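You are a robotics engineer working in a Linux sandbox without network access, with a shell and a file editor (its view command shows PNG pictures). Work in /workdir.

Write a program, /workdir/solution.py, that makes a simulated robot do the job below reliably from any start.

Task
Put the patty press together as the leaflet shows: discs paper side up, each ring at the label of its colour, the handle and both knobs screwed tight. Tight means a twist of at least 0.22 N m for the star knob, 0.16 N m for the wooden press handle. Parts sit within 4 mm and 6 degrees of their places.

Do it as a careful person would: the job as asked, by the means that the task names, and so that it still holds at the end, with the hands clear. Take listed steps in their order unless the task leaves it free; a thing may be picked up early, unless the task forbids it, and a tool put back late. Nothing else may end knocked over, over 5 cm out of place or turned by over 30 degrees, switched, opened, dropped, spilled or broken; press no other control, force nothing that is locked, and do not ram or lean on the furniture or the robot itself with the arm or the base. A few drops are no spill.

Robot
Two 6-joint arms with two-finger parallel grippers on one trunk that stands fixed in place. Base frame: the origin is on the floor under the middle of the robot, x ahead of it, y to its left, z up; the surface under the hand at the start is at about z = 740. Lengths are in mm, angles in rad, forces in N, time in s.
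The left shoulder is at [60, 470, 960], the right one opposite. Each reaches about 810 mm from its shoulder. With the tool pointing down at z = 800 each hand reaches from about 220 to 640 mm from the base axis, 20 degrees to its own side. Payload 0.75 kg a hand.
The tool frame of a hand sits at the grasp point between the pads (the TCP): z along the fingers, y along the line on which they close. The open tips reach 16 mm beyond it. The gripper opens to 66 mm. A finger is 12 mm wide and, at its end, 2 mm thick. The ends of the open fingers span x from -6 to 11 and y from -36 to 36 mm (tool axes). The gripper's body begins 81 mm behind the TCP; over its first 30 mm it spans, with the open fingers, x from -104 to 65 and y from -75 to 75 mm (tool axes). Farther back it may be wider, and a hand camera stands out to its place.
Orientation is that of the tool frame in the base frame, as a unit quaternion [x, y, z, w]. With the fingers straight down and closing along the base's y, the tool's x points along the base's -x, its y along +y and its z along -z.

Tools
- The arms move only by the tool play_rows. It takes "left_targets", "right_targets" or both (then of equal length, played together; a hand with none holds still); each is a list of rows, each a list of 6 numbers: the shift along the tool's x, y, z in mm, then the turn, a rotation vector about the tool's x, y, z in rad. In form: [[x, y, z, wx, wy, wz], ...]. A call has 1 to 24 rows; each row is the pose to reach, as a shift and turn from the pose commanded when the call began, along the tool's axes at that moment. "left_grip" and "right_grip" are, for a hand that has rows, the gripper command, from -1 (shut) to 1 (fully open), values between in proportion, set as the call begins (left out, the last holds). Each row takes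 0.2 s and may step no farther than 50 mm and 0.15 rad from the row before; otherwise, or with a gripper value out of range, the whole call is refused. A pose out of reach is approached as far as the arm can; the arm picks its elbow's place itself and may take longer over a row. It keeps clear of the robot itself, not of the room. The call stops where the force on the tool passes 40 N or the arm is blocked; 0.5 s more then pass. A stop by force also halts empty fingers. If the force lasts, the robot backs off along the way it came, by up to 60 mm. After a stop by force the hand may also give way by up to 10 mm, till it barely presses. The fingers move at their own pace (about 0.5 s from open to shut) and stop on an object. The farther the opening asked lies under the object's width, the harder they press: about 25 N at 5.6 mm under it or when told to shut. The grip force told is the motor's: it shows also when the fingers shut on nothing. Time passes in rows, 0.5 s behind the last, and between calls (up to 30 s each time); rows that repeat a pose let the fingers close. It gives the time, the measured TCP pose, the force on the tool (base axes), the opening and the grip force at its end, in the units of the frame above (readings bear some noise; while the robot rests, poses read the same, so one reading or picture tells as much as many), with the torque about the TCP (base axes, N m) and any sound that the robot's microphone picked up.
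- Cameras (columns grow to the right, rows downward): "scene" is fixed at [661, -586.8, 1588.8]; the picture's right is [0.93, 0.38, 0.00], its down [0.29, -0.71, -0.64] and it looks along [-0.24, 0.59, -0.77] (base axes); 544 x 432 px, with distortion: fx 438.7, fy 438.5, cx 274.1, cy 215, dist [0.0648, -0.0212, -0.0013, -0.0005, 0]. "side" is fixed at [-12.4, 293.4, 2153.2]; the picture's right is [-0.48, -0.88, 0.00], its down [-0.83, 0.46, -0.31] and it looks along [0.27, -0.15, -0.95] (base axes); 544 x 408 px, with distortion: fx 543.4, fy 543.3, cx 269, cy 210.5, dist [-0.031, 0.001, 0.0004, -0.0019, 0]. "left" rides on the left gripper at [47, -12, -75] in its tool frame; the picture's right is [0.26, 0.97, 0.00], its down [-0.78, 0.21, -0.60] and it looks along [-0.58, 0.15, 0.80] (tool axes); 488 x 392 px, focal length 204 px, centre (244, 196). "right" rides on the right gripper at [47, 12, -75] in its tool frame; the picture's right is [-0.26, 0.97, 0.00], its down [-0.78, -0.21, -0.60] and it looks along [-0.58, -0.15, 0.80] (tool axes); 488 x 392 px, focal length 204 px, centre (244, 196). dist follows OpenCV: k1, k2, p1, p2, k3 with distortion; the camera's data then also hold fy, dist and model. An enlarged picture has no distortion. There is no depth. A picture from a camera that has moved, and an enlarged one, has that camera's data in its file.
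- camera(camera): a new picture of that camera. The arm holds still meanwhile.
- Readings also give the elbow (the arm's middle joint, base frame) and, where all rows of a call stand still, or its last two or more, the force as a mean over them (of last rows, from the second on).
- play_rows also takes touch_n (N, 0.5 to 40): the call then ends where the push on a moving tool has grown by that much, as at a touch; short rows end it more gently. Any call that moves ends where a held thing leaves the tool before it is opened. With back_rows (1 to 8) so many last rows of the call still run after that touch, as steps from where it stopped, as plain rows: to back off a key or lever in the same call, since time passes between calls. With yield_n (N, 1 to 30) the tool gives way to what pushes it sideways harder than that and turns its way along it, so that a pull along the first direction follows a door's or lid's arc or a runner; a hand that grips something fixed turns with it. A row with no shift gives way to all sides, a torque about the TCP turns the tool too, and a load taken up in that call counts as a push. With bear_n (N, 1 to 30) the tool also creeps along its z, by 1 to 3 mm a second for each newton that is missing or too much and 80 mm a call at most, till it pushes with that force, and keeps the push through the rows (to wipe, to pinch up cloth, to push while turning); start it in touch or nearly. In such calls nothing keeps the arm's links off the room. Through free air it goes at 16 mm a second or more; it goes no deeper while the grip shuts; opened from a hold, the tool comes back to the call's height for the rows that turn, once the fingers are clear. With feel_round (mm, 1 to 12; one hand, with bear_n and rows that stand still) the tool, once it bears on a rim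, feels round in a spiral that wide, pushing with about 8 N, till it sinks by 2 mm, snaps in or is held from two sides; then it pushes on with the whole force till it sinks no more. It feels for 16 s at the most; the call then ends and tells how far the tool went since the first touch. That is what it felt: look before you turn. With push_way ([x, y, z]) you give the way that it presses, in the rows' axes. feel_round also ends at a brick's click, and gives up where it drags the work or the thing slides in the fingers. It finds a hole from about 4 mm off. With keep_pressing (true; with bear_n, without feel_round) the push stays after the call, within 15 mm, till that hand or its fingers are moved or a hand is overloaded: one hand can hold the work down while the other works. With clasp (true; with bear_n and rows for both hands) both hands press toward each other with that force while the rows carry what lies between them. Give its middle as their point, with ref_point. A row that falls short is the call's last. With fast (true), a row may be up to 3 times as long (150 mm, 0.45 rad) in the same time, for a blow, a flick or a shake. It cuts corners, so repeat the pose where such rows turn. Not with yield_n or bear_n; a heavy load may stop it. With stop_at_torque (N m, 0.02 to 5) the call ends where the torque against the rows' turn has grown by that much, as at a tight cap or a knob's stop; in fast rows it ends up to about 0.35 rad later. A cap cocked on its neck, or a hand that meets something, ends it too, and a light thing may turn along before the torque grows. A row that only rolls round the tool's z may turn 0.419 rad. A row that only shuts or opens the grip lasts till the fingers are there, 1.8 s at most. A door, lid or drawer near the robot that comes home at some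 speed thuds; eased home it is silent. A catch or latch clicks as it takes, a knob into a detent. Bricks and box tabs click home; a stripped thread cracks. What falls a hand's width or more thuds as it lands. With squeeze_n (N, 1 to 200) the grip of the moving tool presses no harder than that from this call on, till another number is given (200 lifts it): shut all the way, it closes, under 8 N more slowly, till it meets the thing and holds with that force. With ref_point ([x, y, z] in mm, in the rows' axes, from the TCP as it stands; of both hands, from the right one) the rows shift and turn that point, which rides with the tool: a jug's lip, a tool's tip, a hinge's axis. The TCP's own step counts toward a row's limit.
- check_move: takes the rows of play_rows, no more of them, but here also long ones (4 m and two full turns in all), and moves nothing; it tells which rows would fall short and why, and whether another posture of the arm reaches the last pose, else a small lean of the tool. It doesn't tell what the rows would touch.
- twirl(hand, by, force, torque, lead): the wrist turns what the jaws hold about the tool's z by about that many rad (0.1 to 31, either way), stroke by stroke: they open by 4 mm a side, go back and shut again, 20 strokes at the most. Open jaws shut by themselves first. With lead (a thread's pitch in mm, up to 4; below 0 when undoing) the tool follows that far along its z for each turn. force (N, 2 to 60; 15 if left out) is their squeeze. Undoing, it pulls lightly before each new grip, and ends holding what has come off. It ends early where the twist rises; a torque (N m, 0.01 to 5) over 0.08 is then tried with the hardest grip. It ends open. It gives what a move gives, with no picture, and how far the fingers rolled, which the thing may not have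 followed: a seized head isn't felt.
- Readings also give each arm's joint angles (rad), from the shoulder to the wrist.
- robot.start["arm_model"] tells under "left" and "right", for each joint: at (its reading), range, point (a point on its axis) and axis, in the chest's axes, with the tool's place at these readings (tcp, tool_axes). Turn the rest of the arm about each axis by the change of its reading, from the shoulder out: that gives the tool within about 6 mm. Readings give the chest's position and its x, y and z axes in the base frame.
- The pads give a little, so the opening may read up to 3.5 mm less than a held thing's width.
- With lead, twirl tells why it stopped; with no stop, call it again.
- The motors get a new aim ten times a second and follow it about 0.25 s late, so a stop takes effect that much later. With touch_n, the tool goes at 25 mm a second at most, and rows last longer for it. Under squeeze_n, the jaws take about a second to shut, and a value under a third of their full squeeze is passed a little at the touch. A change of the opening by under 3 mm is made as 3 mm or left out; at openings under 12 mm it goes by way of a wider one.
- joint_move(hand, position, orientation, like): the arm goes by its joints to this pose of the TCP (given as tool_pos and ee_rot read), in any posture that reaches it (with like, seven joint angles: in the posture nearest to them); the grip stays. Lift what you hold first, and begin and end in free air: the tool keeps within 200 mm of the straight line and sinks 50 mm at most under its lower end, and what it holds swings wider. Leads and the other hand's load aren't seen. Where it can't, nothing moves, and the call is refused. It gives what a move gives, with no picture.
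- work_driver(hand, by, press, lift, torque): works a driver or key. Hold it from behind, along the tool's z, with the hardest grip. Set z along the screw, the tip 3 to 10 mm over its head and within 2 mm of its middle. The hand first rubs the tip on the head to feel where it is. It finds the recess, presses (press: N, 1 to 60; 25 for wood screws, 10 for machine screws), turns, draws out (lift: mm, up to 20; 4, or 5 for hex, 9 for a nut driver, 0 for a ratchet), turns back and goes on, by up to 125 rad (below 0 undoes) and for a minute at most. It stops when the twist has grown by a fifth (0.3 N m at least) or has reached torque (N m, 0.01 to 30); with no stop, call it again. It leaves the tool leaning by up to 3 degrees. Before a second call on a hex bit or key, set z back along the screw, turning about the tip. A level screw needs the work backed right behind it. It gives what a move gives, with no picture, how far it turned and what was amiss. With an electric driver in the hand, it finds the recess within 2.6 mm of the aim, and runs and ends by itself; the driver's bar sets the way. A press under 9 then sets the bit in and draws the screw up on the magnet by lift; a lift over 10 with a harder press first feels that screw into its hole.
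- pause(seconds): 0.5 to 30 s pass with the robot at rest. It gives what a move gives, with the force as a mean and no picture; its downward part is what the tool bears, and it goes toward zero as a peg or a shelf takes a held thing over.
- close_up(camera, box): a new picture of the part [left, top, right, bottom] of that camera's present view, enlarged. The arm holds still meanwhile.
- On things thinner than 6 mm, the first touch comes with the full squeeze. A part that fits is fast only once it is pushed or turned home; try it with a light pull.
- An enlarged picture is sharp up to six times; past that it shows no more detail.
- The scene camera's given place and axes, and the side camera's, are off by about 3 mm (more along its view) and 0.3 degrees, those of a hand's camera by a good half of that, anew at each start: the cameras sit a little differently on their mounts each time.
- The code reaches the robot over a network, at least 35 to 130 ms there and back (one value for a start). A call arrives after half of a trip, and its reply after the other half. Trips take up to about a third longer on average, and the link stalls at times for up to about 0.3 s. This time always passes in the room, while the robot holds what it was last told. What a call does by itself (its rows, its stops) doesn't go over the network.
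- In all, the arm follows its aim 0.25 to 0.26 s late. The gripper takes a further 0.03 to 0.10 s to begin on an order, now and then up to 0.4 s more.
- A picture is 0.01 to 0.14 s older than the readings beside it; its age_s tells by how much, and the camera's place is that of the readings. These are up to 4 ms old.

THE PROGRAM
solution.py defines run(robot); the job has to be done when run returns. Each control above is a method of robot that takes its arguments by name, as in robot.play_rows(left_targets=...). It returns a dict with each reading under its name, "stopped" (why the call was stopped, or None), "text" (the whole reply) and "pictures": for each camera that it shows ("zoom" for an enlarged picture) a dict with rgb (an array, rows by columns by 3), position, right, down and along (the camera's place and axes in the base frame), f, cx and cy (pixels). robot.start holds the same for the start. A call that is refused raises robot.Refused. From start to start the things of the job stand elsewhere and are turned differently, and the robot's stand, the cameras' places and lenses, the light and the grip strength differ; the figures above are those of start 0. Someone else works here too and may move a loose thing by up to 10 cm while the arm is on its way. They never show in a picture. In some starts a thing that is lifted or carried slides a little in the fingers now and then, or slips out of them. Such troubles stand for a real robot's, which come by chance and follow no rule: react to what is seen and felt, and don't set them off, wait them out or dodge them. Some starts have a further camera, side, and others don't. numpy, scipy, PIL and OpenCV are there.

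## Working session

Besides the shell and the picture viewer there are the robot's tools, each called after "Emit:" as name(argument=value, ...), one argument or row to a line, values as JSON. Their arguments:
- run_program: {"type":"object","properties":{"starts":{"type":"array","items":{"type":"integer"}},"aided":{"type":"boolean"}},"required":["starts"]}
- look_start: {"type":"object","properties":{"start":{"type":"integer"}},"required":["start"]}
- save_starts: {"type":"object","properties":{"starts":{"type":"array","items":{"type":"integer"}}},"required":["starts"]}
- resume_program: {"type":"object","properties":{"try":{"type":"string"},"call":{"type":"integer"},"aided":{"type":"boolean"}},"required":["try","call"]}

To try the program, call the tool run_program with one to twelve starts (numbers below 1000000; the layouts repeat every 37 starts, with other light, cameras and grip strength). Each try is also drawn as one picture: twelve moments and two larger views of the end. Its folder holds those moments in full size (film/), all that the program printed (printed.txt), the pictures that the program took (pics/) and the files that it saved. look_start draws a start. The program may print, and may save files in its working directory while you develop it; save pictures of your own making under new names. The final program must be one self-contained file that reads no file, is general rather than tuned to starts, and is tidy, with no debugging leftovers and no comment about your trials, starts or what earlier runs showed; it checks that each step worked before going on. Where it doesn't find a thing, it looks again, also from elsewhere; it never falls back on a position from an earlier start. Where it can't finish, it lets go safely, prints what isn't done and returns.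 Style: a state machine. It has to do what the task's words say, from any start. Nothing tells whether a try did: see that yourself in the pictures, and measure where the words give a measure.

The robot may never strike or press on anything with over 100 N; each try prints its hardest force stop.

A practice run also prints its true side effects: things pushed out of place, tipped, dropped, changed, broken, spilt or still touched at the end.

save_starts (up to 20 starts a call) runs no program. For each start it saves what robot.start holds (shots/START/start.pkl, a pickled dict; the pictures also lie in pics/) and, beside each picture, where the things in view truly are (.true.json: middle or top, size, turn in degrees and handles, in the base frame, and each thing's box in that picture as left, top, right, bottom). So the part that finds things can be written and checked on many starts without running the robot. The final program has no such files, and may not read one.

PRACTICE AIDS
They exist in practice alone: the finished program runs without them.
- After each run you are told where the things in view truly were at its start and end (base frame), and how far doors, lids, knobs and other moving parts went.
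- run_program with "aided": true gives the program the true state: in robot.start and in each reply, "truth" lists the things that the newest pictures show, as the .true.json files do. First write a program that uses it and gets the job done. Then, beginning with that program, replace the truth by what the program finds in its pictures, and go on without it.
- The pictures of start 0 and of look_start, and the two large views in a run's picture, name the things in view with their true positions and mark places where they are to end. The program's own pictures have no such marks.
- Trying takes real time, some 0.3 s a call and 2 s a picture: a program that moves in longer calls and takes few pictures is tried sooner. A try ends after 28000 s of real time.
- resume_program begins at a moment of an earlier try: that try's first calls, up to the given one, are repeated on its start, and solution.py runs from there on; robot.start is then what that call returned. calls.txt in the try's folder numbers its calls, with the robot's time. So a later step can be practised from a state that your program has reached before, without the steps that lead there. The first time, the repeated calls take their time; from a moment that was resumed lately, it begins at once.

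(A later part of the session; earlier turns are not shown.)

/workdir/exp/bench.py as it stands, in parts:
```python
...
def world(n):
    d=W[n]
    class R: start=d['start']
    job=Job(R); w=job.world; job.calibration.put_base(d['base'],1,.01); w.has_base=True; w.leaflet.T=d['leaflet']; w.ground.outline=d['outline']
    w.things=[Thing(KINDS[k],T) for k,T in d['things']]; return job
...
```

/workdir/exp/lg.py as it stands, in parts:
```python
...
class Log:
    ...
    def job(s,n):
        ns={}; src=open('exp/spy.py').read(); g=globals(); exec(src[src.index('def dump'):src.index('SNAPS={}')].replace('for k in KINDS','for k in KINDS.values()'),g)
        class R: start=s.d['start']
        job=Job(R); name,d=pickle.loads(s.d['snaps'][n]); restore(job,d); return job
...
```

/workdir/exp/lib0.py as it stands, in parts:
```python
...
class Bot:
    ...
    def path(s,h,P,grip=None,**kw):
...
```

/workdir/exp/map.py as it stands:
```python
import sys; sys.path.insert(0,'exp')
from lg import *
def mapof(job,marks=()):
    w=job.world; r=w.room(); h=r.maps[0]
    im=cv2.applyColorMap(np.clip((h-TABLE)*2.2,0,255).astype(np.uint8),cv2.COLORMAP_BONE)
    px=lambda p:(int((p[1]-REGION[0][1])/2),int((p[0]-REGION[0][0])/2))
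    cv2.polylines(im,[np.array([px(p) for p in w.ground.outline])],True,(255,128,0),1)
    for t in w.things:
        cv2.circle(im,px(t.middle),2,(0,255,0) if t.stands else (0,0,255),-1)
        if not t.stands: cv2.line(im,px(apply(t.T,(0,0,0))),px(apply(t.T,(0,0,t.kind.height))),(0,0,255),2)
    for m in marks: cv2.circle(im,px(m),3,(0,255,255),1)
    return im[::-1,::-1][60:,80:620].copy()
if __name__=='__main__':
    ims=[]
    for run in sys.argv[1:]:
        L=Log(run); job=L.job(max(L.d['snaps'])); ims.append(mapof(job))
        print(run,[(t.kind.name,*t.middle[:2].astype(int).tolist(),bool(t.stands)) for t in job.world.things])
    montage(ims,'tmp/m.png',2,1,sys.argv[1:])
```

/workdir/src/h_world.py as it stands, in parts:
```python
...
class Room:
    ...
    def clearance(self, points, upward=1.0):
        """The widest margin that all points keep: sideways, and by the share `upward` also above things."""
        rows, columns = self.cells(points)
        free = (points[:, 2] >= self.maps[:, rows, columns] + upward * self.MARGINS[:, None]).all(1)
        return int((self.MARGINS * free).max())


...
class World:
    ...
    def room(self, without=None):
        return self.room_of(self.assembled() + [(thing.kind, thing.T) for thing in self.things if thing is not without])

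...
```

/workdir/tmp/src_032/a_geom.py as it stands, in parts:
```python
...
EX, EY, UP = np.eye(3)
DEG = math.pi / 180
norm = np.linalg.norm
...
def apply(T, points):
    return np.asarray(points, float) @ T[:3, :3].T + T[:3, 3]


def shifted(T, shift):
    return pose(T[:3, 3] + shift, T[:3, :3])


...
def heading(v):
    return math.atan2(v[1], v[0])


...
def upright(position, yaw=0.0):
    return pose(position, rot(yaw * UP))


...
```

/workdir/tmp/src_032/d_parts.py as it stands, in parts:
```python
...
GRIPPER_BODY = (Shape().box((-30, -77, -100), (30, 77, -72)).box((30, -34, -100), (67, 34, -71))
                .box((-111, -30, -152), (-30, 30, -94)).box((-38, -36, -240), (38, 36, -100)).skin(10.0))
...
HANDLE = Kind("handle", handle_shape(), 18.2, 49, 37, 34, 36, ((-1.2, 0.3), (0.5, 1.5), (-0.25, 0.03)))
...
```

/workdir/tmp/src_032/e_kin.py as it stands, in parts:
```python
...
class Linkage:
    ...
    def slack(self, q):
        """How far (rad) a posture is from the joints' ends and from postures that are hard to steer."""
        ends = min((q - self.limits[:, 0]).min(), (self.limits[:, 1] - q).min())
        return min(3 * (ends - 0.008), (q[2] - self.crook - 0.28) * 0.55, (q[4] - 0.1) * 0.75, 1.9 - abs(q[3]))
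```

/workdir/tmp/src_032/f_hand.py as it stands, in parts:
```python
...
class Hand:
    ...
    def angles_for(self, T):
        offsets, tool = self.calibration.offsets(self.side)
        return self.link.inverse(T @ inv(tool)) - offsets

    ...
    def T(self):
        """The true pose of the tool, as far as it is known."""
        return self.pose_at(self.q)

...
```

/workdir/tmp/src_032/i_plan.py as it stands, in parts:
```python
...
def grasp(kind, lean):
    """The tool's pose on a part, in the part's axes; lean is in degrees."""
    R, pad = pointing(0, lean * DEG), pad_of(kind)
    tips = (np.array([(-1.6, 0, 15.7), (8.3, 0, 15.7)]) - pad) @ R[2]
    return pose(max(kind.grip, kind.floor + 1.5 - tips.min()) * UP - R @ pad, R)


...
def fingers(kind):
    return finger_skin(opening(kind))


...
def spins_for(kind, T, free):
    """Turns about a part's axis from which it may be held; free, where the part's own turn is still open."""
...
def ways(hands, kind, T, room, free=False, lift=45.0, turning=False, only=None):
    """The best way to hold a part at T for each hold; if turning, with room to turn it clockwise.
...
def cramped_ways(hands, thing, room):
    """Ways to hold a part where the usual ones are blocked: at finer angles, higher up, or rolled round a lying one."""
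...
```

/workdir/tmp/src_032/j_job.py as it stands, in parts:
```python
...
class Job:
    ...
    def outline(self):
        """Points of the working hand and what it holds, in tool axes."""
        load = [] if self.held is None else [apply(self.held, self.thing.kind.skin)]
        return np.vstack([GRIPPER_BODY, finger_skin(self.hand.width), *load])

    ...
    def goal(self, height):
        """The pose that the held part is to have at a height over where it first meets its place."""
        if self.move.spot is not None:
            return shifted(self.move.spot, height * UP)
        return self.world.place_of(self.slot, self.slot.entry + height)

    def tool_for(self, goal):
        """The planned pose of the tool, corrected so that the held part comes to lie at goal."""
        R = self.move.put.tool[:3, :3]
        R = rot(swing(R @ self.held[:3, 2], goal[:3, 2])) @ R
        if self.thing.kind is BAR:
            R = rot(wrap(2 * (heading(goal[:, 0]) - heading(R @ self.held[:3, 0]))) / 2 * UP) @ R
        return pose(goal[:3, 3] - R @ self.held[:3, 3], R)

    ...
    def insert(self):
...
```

```bash
cd /workdir; n=$(grep -n "\] grasp bar" runs/032_start29/notes.txt | head -1 | cut -d: -f1); tail -n +$((n-3)) runs/032_start29/notes.txt | cut -c1-170 | head -44; echo ======; grep "found" runs/032_start31/notes.txt; n=$(grep -n "\] verify bar" runs/032_start31/notes.txt | head -1 | cut -d: -f1); tail -n +$n runs/032_start31/notes.txt | grep -v track_base | cut -c1-170 | head -30
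```

```text
   plan bar right 16 0.3 0.4 [368.3 -38.6 752. ] None
[1109] approach bar t=1269 cpu=185 real=1371
   fit196 track_base base sup 0.79 n 143 [-0.9  0.1  0.5  0.1  0.1 -0.1]
[1113] grasp bar t=1276 cpu=187 real=1377
      come_down_to 5 calls [-0.7 -0.1 -1.1  0.1  0.1 -0. ]
   fit197 locate bar sup 0.92 n 163 [-0.5  0.3  0.   0.  -0.   0.2]
      at [367.8 -38.8 740. ] [ -65.  -134.7  -14. ] 
      lower 5 calls [-0.4  0.5  0.6 -0.1  0.2 -0.1] [ -64.4 -134.4    4.3] 1.4 0.9 1.5 1.0 0.6 
   fit198 see_held bar sup 0.94 n 112 [-0.5 -0.   0.9  0.2 -0.9 -0. ]
   slid? sup 0.92 n 114 [-2.1  3.   0.7 -0.6 -1.7 -0.4]
      held [ 7.1 -0.  29.6] w 7.0 
[1130] carry bar t=1291 cpu=187 real=1390
   fit199 see_held bar sup 0.97 n 114 [-0.  -0.  -0.2  0.1  0.1  0.1]
   slid? sup 0.97 n 114 [ 0.  -0.  -0.3  0.   0.2  0.1]
      held [ 7.1 -0.1 29.4] w 7.0 
   fit200 track_base base sup 0.99 n 176 [-0.1  0.5 -0.8  0.   0.  -0.1]
      base  | held 
[1134] insert bar t=1295 cpu=188 real=1396
      come_down_to 4 calls [ 0.9  1.   3.8  0.3 -0.4  0. ]
   fit201 see_held bar sup 0.97 n 114 [ 0.1  0.  -0.  -0.1  0.3  0.1]
   slid? sup 0.98 n 116 [ 0.2 -0.  -0.1 -0.2  0.5  0.1]
      held [ 7.2 -0.  29.4] w 7.0 
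   fit202 track_base base sup 0.99 n 252 [-0.1  0.3 -0.3  0.1  0.  -0.1]
      base  | held 
      lower 5 calls [ 0.3 -0.  -0.5  0.2 -0.5  0.1] [-0.1 -0.2 95.5] 1.0 1.0 1.2 0.1 0.3 
      lower 5 calls [ -1.9  -1.6 -42.1  -0.5   0.5   0.1] [-1.3  2.1 88.1]  
   fit203 see_held bar sup 0.92 n 110 [ 0.3 -0.1 -0.6  0.3 -0.  -0.2]
   slid? sup 0.91 n 111 [-0.1  2.1 -3.2 -1.4 -1.2 -0.8]
      held [ 7.1  2.  26.2] w 7.0 
      come_down_to 4 calls [-1.3 -0.7 -6.  -0.5  0.5 -0.1]
   fit204 see_held bar sup 0.92 n 104 [ 0.8 -0.   0.3  0.2  0.3  0.2]
   slid? sup 0.95 n 115 [-0.1 -0.2  0.8  0.2  0.4  0.2]
      held [ 7.   1.9 27. ] w 7.0 
   fit205 track_base base sup 1.00 n 225 [ 0.  -0.  -0.1 -0.1 -0.  -0.1]
      base  | held 
      lower 12 calls [-0.2 -0.4 -2.1  0.2  0.4 -0.3] [-0.4  0.3 97.1] 1.2 0.7 0.4 0.3 0.7 1.0 0.3 0.7 0.4 0.4 0.3 0.4 
      lower 4 calls [ -5.1  -2.1 -50.6  -0.8   1.4   0. ] [-1.2  5.4 96.6]  
   fit206 see_held bar sup 0.92 n 98 [-0.3  0.   0.7  0.3 -4.   1.7]
   slid? sup 0.85 n 107 [ -8.6   2.5  -6.4   0.3 -34.5  -1.1]
      held [-1.6  4.3 20.6] w 7.0 
   TROUBLE the bar has slid too far in the fingers
[1182] recover bar t=1332 cpu=191 real=1472
[1185] carry bar t=1335 cpu=191 real=1475
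   TROUBLE there is no clear way for the right hand
======
   found [('sleeve', 404, -151), ('spring', 415, -373), ('bar', 428, 40), ('knob', 446, -254), ('knob', 359, -233), ('sleeve', 541, -431), ('spring', 323, -102), ('follower', 578, 253), ('follower', 664, 272), ('handle', 753, -318), ('disc', 409, 392), ('yellow ring', 501, 220), ('disc', 358, 298), ('red ring', 542, 414), ('green ring', 456, 307), ('disc', 346, 185), ('follower', 659, 379)] missing []
[1004] verify bar t=1035 cpu=108 real=1117
      base  
   fit168 locate bar sup 0.97 n 292 [ 0.4  0.7  0.4  0.2 -0.5 -0.2]
      at [554.4 -30.1 800.5] [-0.5  0.5 46.5] 
[1006] choose bar t=1035 cpu=108 real=1118
[1006] search handle t=1035 cpu=108 real=1118
   fit175 confirmed knob sup 0.80 n 57 [ 3.4 -1.5  0.4 -0.2  0.1 -0.9]
   fit176 confirmed spring sup 0.36 n 25 [ -0.6   0.9  -1.3 -24.6  -7.    2. ]
   fit177 confirmed spring sup 0.33 n 27 [ -1.7   1.3  -1.4 -44.3 -25.5  -0.8]
   fit178 confirmed spring sup 0.29 n 28 [ -1.8   0.5  -1.3 -80.3 -82.5   0.4]
   fit179 confirmed spring sup 0.27 n 35 [-1.5  0.9 -0.8  6.2 11.2 -0.1]
   fit180 confirmed spring sup 0.30 n 46 [ -0.7   1.4  -1.4 -11.1 -50.    4.4]
   fit181 confirmed spring sup 0.28 n 44 [ -3.5   1.8  -3.3  -0.5 -76.8  -1.2]
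   fit182 confirmed spring sup 0.34 n 55 [ -4.5   2.1  -2.1 -32.1 110.5   0.6]
[1060] choose handle t=1137 cpu=141 real=1221
[1060] search handle t=1137 cpu=142 real=1222
[1117] choose handle t=1249 cpu=172 real=1325
[1117] finish handle t=1249 cpu=173 real=1326
```

```bash
cd /workdir && ./py exp/map.py 032_start29 032_start31 && cp tmp/m.png tmp/map.png
```

```text
032_start29 [('handle', 466, -350, False), ('knob', 392, -313, True), ('knob', 391, -385, True), ('spring', 641, -321, True), ('spring', 645, -411, True)]
032_start31 [('spring', 415, -373, True), ('knob', 450, -256, True), ('knob', 363, -234, True), ('spring', 328, -106, True), ('handle', 753, -318, False)]
```

View /workdir/runs/032_start31/film/11_1256s.png

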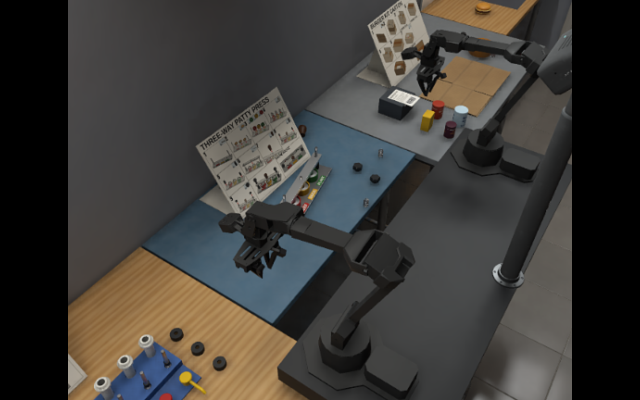

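View /workdir/tmp/map.png

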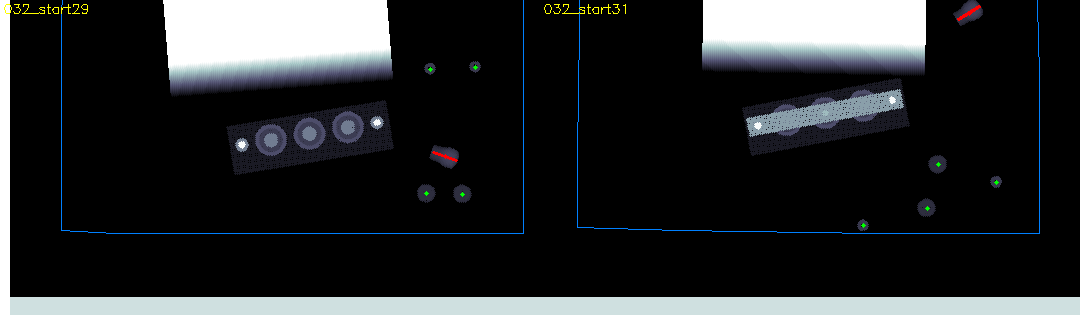

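```bash
cd /workdir && cat > exp/t4.py <<'E'
import sys,time; sys.path.insert(0,'exp')
from lg import *
L=Log('032_start31'); job=L.job(max(L.d['snaps'])); w=job.world
th=[t for t in w.things if t.kind is HANDLE][0]; room=w.room(th); h=job.hands[0]
print(th.middle,heading(th.T[:,2])/DEG,h.link.shoulder,norm(th.T[:3,3]-h.link.shoulder),'leaflet',w.leaflet.T[:3,3],heading(w.leaflet.T[:,0])/DEG, h.link.upper,h.link.fore,h.link.hand,h.link.limits)
print(len(ways(job.hands,HANDLE,th.T,room)),len(cramped_ways(job.hands,th,room)))
for spin in spins_for(HANDLE,th.T,False):
  for tw in (0,-12,12,-24,24,-40,40):
    out=[]
    for lean in range(-150,151,10):
        tool=th.T@upright((0,0,0),spin+tw*DEG)@grasp(HANDLE,lean)
        if tool[2,2]>-.4: continue
        q=h.angles_for(tool); out.append('%d:%.2f/%d/%d'%(lean,min(h.link.slack(q),h.link.slack(h.angles_for(shifted(tool,45*UP)))),room.clearance(apply(tool,GRIPPER_BODY)),room.clearance(apply(tool,fingers(HANDLE)),0)))
    print('%d %d'%(spin/DEG,tw),' '.join(out))
E
./py exp/t4.py
```

```text
[ 753.61 -318.16  756.3 ] -57.72074313925384 [  60.  -470.   960.1] 732.137928006945 leaflet [638.05  -7.93 744.99] -1.3227020873585529 305.8523173036294 300.00896653266875 199.8238724477134 [[-3.05  3.05]
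 [-1.82  1.22]
 [ 0.03  3.11]
 [-3.05  3.05]
 [-1.83  2.2 ]
 [-3.05  3.05]]
0 0
0 0 20:-0.89/0/22 30:-0.78/0/22 40:-0.68/14/22 50:-0.60/22/22 60:-0.54/22/22 70:-0.49/22/22 80:-0.48/22/22 90:-0.48/8/22 100:-0.52/0/22 110:-0.58/0/14 120:-0.67/0/8 130:-0.78/0/2 140:-0.91/0/0
0 -12 20:-0.89/0/22 30:-0.78/0/22 40:-0.69/8/22 50:-0.61/22/22 60:-0.55/22/22 70:-0.51/22/22 80:-0.50/8/22 90:-0.50/0/22 100:-0.54/0/14 110:-0.59/0/8 120:-0.68/0/4 130:-0.78/0/0 140:-0.90/0/0
0 12 20:-0.90/0/22 30:-0.80/0/22 40:-0.70/8/22 50:-0.62/22/22 60:-0.56/22/22 70:-0.51/22/22 80:-0.49/22/22 90:-0.50/14/22 100:-0.54/4/22 110:-0.61/0/22 120:-0.70/0/8 130:-0.81/0/4 140:-0.94/0/0
0 -24 20:-0.90/0/0 30:-0.80/0/0 40:-0.71/8/0 50:-0.64/22/0 60:-0.59/22/0 70:-0.56/14/0 80:-0.54/0/0 90:-0.55/0/0 100:-0.59/0/0 110:-0.64/0/0 120:-0.71/0/0 130:-0.81/0/0 140:-0.92/0/0
0 24 20:-0.92/0/0 30:-0.83/0/0 40:-0.74/8/0 50:-0.67/22/0 60:-0.61/22/0 70:-0.57/22/0 80:-0.55/22/0 90:-0.57/22/0 100:-0.61/14/0 110:-0.67/2/0 120:-0.76/0/0 130:-0.87/0/0 140:-1.00/0/0
0 -40 30:-0.85/0/0 40:-0.78/0/0 50:-0.72/8/0 60:-0.68/14/0 70:-0.65/4/0 80:-0.65/0/0 90:-0.66/0/0 100:-0.69/0/0 110:-0.74/0/0 120:-0.80/0/0 130:-0.88/0/0
0 40 30:-0.90/0/0 40:-0.83/0/0 50:-0.77/8/0 60:-0.73/14/0 70:-0.71/22/0 80:-0.30/22/0 90:0.09/22/0 100:0.21/14/0 110:0.20/8/0 120:0.07/0/0 130:-0.20/0/0
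180 0 -140:-0.92/0/0 -130:-0.79/0/2 -120:-0.68/0/8 -110:-0.59/0/14 -100:-0.52/0/22 -90:-0.49/0/22 -80:-0.48/0/22 -70:-0.49/2/22 -60:-0.53/14/22 -50:-0.59/22/22 -40:-0.68/22/22 -30:-0.77/14/22 -20:-0.88/0/22
180 -12 -140:-0.92/0/0 -130:-0.79/0/0 -120:-0.69/0/4 -110:-0.60/0/8 -100:-0.54/0/14 -90:-0.50/0/22 -80:-0.49/0/22 -70:-0.51/0/22 -60:-0.55/4/22 -50:-0.60/22/22 -40:-0.68/22/22 -30:-0.77/8/22 -20:-0.88/0/22
180 12 -140:-0.95/0/0 -130:-0.82/0/4 -120:-0.71/0/8 -110:-0.61/0/14 -100:-0.55/0/22 -90:-0.51/0/22 -80:-0.49/0/22 -70:-0.51/14/22 -60:-0.55/22/22 -50:-0.61/22/22 -40:-0.69/22/22 -30:-0.79/8/22 -20:-0.89/0/22
180 -24 -140:-0.94/0/0 -130:-0.82/0/0 -120:-0.72/0/0 -110:-0.64/0/0 -100:-0.59/0/0 -90:-0.55/0/0 -80:-0.54/0/0 -70:-0.55/0/0 -60:-0.59/0/0 -50:-0.64/8/0 -40:-0.71/14/0 -30:-0.79/2/0 -20:-0.89/0/0
180 24 -140:-1.01/0/0 -130:-0.89/0/0 -120:-0.78/0/0 -110:-0.68/0/0 -100:-0.61/0/0 -90:-0.57/4/0 -80:-0.56/14/0 -70:-0.57/22/0 -60:-0.60/22/0 -50:-0.66/22/0 -40:-0.73/14/0 -30:-0.82/2/0 -20:-0.92/0/0
180 -40 -130:-0.89/0/0 -120:-0.81/0/0 -110:-0.74/0/0 -100:-0.69/0/0 -90:-0.66/0/0 -80:-0.65/0/0 -70:-0.65/0/0 -60:-0.67/0/0 -50:-0.71/0/0 -40:-0.77/2/0 -30:-0.84/0/0
180 40 -130:-0.22/0/0 -120:0.06/0/0 -110:0.20/0/0 -100:0.21/4/0 -90:0.11/14/0 -80:-0.23/22/0 -70:-0.71/22/0 -60:-0.73/14/0 -50:-0.77/8/0 -40:-0.83/2/0 -30:-0.89/0/0
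```

```bash
cd /workdir && for d in runs/032_start* runs/030_start*; do echo "== $d $(grep 'plan bar' $d/notes.txt | head -1 | cut -c1-40)"; awk '/\] insert bar/{f=1} /\] (verify|recover|carry|choose) bar/{f=0} f' $d/notes.txt | grep "lower\|TROUBLE" | sed 's/  */ /g' | cut -c1-130; done
```

```text
== runs/032_start20    plan bar right 16 0.2 0.1 [342.  -46.
 lower 6 calls [ 0.6 0.8 -0.6 0.2 -0.4 0.1] [ 0.8 -0.6 95.6] 2.5 1.0 1.5 1.0 
 lower 10 calls [-1.1 0.7 -1. 0.1 -0.1 0.5] [ 0.7 1.1 47. ] 
== runs/032_start21    plan bar right -30 0.5 1.2 [ 403.9 -2
 lower 5 calls [ 0.6 -0.1 0.1 -0.2 -0.4 -0. ] [-0.1 -0.5 94.9] 1.8 0.8 1.2 1.0 0.6 
 lower 6 calls [ -0.7 -0.3 -29.8 -1.4 -0.4 1.3] [-0.2 0.7 75.8] 
 lower 11 calls [-0.1 0.2 0.4 -0.2 0.1 -0.2] [ 0.2 0. 94.6] 1.0 0.7 0.8 0.6 0.6 0.2 0.3 0.1 0.5 0.3 0.2 
 lower 5 calls [ -1.7 -2. -41. -1.4 0.5 0.3] [-1.8 1.9 87. ] 
 lower 13 calls [ 0.8 -0.5 1.6 0.2 0.2 -0.1] [ 0.7 -0.7 93.4] 1.9 0.1 0.8 0.7 0.4 0.4 0.3 0.8 1.0 
 lower 5 calls [ 1. 0.3 0.5 0.2 0.4 -0.2] [ 0.2 -1. 45.5] 
== runs/032_start22    plan bar right 30 0.9 0.5 [327.3 -23.
 lower 6 calls [-0.3 -0.4 0.3 0.1 -0.2 -0. ] [-0.4 0.4 94.7] 0.6 0.6 0.7 0.3 1.2 0.5 
 lower 7 calls [-0.8 -0.2 -0.6 0.1 -0. 0.1] [-0. 0.8 46.6] 
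== runs/032_start23    plan bar right 36 1.1 0.9 [452.2 -27.
 lower 5 calls [ 0.2 0.3 0.3 0.2 -0.5 -0. ] [ 0.3 -0.2 94.7] 1.6 0.8 1.2 0.5 0.3 
 lower 10 calls [-1.1 -0.5 -0.6 -0.2 -0. -0.1] [-0.3 1.2 46.6] 
== runs/032_start24    plan bar right 8 0.0 0.2 [361.7 -62.6
 lower 11 calls [-0.6 -0.3 -6.1 -0.1 0.1 0.2] [ -0.3 0.6 101.1] 1.1 0.3 0.4 0.4 0.2 0.7 0.7 
 lower 14 calls [-1.1 -1.1 -7. -0.7 0.6 -0.1] [ -1.1 1.1 102. ] 0.5 0.5 1.0 0.4 0.5 1.3 0.2 0.2 0.2 0.6 1.5 1.5 
 lower 12 calls [ 1.4 -0.8 -0.3 0.5 0. 0. ] [ 0.5 -1.4 95.3] 1.2 1.2 0.1 0.3 0.2 0.7 1.0 1.1 1.5 1.6 
 lower 9 calls [-0.9 -0.8 -1.4 -0.1 0.5 0.2] [-0.8 0.9 47.4] 
== runs/032_start25    plan bar right 23 0.5 0.6 [ 419.6 -10
 lower 8 calls [ 1.6 1.1 4.4 0.3 -1. 0.1] [ 1.3 -1.4 90.6] 1.0 1.8 0.7 0.7 0.8 1.9 
 lower 8 calls [-0.5 -0.5 -0.3 0. -0.4 -0.1] [-0.6 0.4 46.3] 
== runs/032_start26    plan bar left 30 0.7 0.4 [372.  -49.5
 lower 6 calls [ 0.1 0.3 0.8 -0.8 0.2 0.3] [ 0.3 -0.1 94.2] 1.7 0.1 0.4 0.2 0.4 0.3 
 lower 5 calls [ -1.6 1.1 -42.7 0.2 0.6 -0.2] [ 1. 1.6 88.7] 
 lower 11 calls [-0.2 0.1 0.3 0.2 0.1 -0.1] [ 0.1 0.2 94.7] 0.5 0.6 0.3 0.6 0.8 1.0 0.8 0.5 0.5 0.0 0.2 
 lower 5 calls [ -1.5 0.8 -43. 1.3 0.7 -0.4] [ 0.7 1.5 89. ] 
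 lower 16 calls [-0.8 0.6 -6.3 0.7 0.2 0.2] [ 1.9 0.8 101.3] 0.5 0.1 0.1 0.1 0.8 0.9 0.8 0.1 0.4 0.4 1.0 1.0 
 lower 14 calls [-1.7 0.4 -6. 0.4 0.4 -0.1] [ -1. 1.7 101. ] 1.5 1.5 1.1 2.2 1.1 0.4 1.2 1.3 2.0 1.6 1.7 
 lower 14 calls [-0.9 1.8 -6.1 0.8 0.9 -0.1] [ 1.8 2.3 101.1] 1.4 0.8 0.8 0.9 0.6 0.6 0.5 0.9 1.4 1.9 2.1 2.0 
 lower 11 calls [-0.5 0.3 -0.3 0.4 0.4 -0.2] [ 0.2 -0.8 95.3] 1.1 0.7 0.9 1.8 0.5 1.5 1.3 1.3 0.7 0.7 0.6 
 lower 5 calls [ -0.5 0.9 -42.2 1. 0.6 -0.7] [ 0.9 0.6 88.2] 
 TROUBLE the bar doesn't go in
 lower 7 calls [ 1. -1.4 4. -0.8 -0.7 0.2] [-1.4 -1.1 91. ] 1.3 0.8 0.4 0.5 1.8 
 lower 9 calls [-0.3 -0.2 -0.6 -0.4 -0.4 -0.2] [-0.2 0.2 46.6] 
== runs/032_start27    plan bar right 23 0.5 0.2 [380.2 -31.
 lower 10 calls [0.9 1.2 2.9 0.4 0.1 0.1] [ 1.2 -0.9 92.1] 2.5 0.1 0.4 0.5 0.4 1.5 
 lower 10 calls [-1.8 -0.7 -0.7 -0.2 0.7 0.1] [-0.8 1.7 46.7] 
== runs/032_start28    plan bar right 36 1.0 1.6 [431.   13.
 lower 4 calls [ 0.4 -0.8 1.7 0. -0.1 -0.2] [-0.8 -0.5 93.3] 1.5 0.6 0.9 0.9 
 lower 5 calls [ -1.6 -1.4 -41.6 -0.3 0.8 0.4] [-1.4 1.6 87.6] 
 TROUBLE the hand is held up
 lower 7 calls [-0.1 -0.3 -0.4 -0.1 0.1 -0.1] [-0.3 0.1 95.4] 2.2 1.3 0.4 0.4 0.3 
 lower 10 calls [-1.4 -0.5 -1.3 -0.6 0.3 0.3] [-0.6 1.4 47.3] 
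== runs/032_start29    plan bar right 16 0.3 0.4 [368.3 -38.
 lower 5 calls [ 0.3 -0. -0.5 0.2 -0.5 0.1] [-0.1 -0.2 95.5] 1.0 1.0 1.2 0.1 0.3 
 lower 5 calls [ -1.9 -1.6 -42.1 -0.5 0.5 0.1] [-1.3 2.1 88.1] 
 lower 12 calls [-0.2 -0.4 -2.1 0.2 0.4 -0.3] [-0.4 0.3 97.1] 1.2 0.7 0.4 0.3 0.7 1.0 0.3 0.7 0.4 0.4 0.3 0.4 
 lower 4 calls [ -5.1 -2.1 -50.6 -0.8 1.4 0. ] [-1.2 5.4 96.6] 
 TROUBLE the bar has slid too far in the fingers
== runs/032_start30    plan bar right 48 2.1 2.4 [419.7 -69.
 lower 6 calls [ 0.2 -0.2 2.1 0. -0.3 -0.2] [-0.2 -0.2 92.9] 0.9 0.4 0.4 1.2 1.0 0.3 
 lower 5 calls [ 0.3 0.2 0.1 0.2 -0.2 0. ] [ 0.3 -0.3 45.9] 
== runs/032_start31    plan bar right 36 1.0 0.6 [429.   38.
 lower 5 calls [ 0.6 0.1 1.7 -0.2 -0.2 0.2] [ 0. -0.6 93.3] 0.5 0.2 0.3 0.8 0.6 
 lower 6 calls [-1. -0.2 -0.5 -0.5 -0.1 0.3] [-0. 1. 46.5] 
== runs/030_start0    plan bar right 23 0.4 0.8 [327.6  -0.
 lower 5 calls [ 0.9 1.4 0.7 0.4 -0.4 0. ] [ 1.3 -1. 94.3] 2.2 0.5 0.4 0.5 1.6 
 lower 10 calls [-0.8 -1.2 -0.5 -0.4 0.1 -0. ] [-1.2 0.9 46.5] 
== runs/030_start1    plan bar right 8 0.3 0.2 [281.3 -46.5
 lower 6 calls [-0.2 -0.5 -0. -0.2 0.2 -0.2] [-0.5 0.2 95. ] 1.1 0.3 0.3 0.3 0.8 0.5 
 lower 9 calls [-1. -1.3 -0. -0.4 0.4 0. ] [-1.3 1. 46. ] 
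== runs/030_start10    plan bar right 23 0.5 0.4 [396.  -58.
 lower 5 calls [-0.1 1.1 -0. 0.4 0.1 -0.1] [ 1.1 0.1 95. ] 1.7 0.8 1.1 
 lower 9 calls [-1.2 0.2 0.4 0. 0.5 0.1] [ 0.2 1.2 45.6] 
== runs/030_start14    plan bar left 42 1.5 1.0 [371.   -6.7
 lower 5 calls [ 0.6 -0.2 -0.3 0. -0.3 0.2] [-0.2 -0.6 95.3] 0.4 0.2 0.8 1.0 0.6 
 lower 9 calls [-2.6 1.2 -0.4 0.9 0.1 0.2] [ 1.2 2.6 46.4] 
== runs/030_start15    plan bar right 0 0.0 0.0 [324.1 -53.5
 lower 6 calls [-0.5 -0.2 -0.3 0.1 -0.1 -0. ] [-0.1 0.6 95.3] 0.3 0.2 0.8 1.0 0.3 0.6 
 lower 10 calls [-1.3 -0.9 -0.8 -0.1 0.1 -0. ] [-0.5 1.4 46.8] 
== runs/030_start17    plan bar left 36 1.0 0.7 [380.8 -61.9
 lower 5 calls [ 0.5 -0.2 1. -0.2 -0.3 -0.1] [-0.1 -0.5 94. ] 0.3 0.4 0.3 0.2 0.5 
 lower 5 calls [-0.1 0.2 -0.3 -0.1 -0.1 -0.1] [ 0.2 0.1 46.3] 
== runs/030_start18    plan bar right 30 0.8 1.7 [394.7  -4.
 lower 6 calls [-0.2 -0.5 0.8 0. -0.4 0.1] [-0.5 0.2 94.2] 0.9 1.1 0.4 0.2 0.5 0.6 
 lower 5 calls [-0.8 -1. -0.2 -0. -0.2 0.1] [-1. 0.9 46.2] 
== runs/030_start19 
== runs/030_start2    plan bar right 23 0.6 0.5 [326.8   3.
 lower 6 calls [-0.1 -0.4 -0.1 0.8 0.2 -0.1] [-0.4 0.1 95.1] 0.9 0.4 0.3 0.5 0.0 0.4 
 lower 10 calls [-1.2 -0.8 -0.6 0.7 0.4 -0.4] [-0.9 1.1 46.6] 
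== runs/030_start3    plan bar left 36 1.3 0.9 [436.3  50.5
 lower 5 calls [ 0.8 0.5 -0.2 -0.1 -0.3 0.1] [ 0.6 -0.7 95.2] 0.5 0.6 0.4 1.5 1.0 
 lower 5 calls [-0.5 -0.4 -0.5 -0.2 -0.1 -0.3] [-0.5 0.5 46.5] 
== runs/030_start7    plan bar right 23 0.6 0.3 [301.4  31.
 lower 9 calls [ 1.2 0.5 3.5 0.1 -0.4 0.1] [ 0.5 -1.2 91.5] 1.1 0.9 0.5 0.7 1.3 
 lower 9 calls [-0.9 -0.9 -1.7 -0.5 -0.1 -0. ] [-0.9 0.9 47.7] 
== runs/030_start8    plan bar right 8 0.1 0.0 [306.  -74.1
 lower 6 calls [ 0.3 -0.1 -0.4 0.1 -0.1 -0.1] [ 0.1 0.4 95.4] 1.7 0.1 0.8 0.3 0.4 0.4 
 lower 5 calls [ 0.3 -0.4 -0.3 -0. 0.1 -0.1] [ 0.3 0.3 46.3] 
```

```bash
cd /workdir && ./py exp/lg.py 032_start29 201 203 204 206 && ./py - <<'E'
import sys; sys.path.insert(0,'exp')
from lg import *
L=Log('032_start29')
for i in range(len(L.pics)-8,len(L.pics)): print(i,L.pics[i]['tag'],[(t['centre'],t['tilt'],t['yaw']) for t in L.pics[i]['truth'] or [] if 'bar' in t['name']])
job=L.job(1185); h=job.hand
T=job.tool_for(job.goal(70)); print(h.T,T,h.link.slack(h.angles_for(h.T)),h.link.slack(h.angles_for(T)),h.angles_for(T), job.world.room().clearance(apply(T,job.outline())),job.world.room().clearance(apply(h.T,job.outline())))
print(h.T@job.held)
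E
```

```text
188 carry bar []
189 carry bar []
190 insert bar []
191 insert bar []
192 insert bar []
193 insert bar []
194 insert bar []
195 insert bar []
[[ -0.75  -0.62   0.21 513.47]
 [ -0.61   0.78   0.14 -82.63]
 [ -0.26  -0.02  -0.97 890.51]
 [  0.     0.     0.     1.  ]] [[ -0.88  -0.36  -0.31 374.43]
 [ -0.33   0.93  -0.13 -40.7 ]
 [  0.34  -0.01  -0.94 829.91]
 [  0.     0.     0.     1.  ]] 0.2795939696943771 0.06170820740505372 [0.9  1.08 0.59 0.13 1.77 0.5 ] 22 0
[[ -0.26  -0.86  -0.45 516.34]
 [  0.93  -0.1   -0.35 -75.33]
 [  0.26  -0.51   0.82 870.96]
 [  0.     0.     0.     1.  ]]
```

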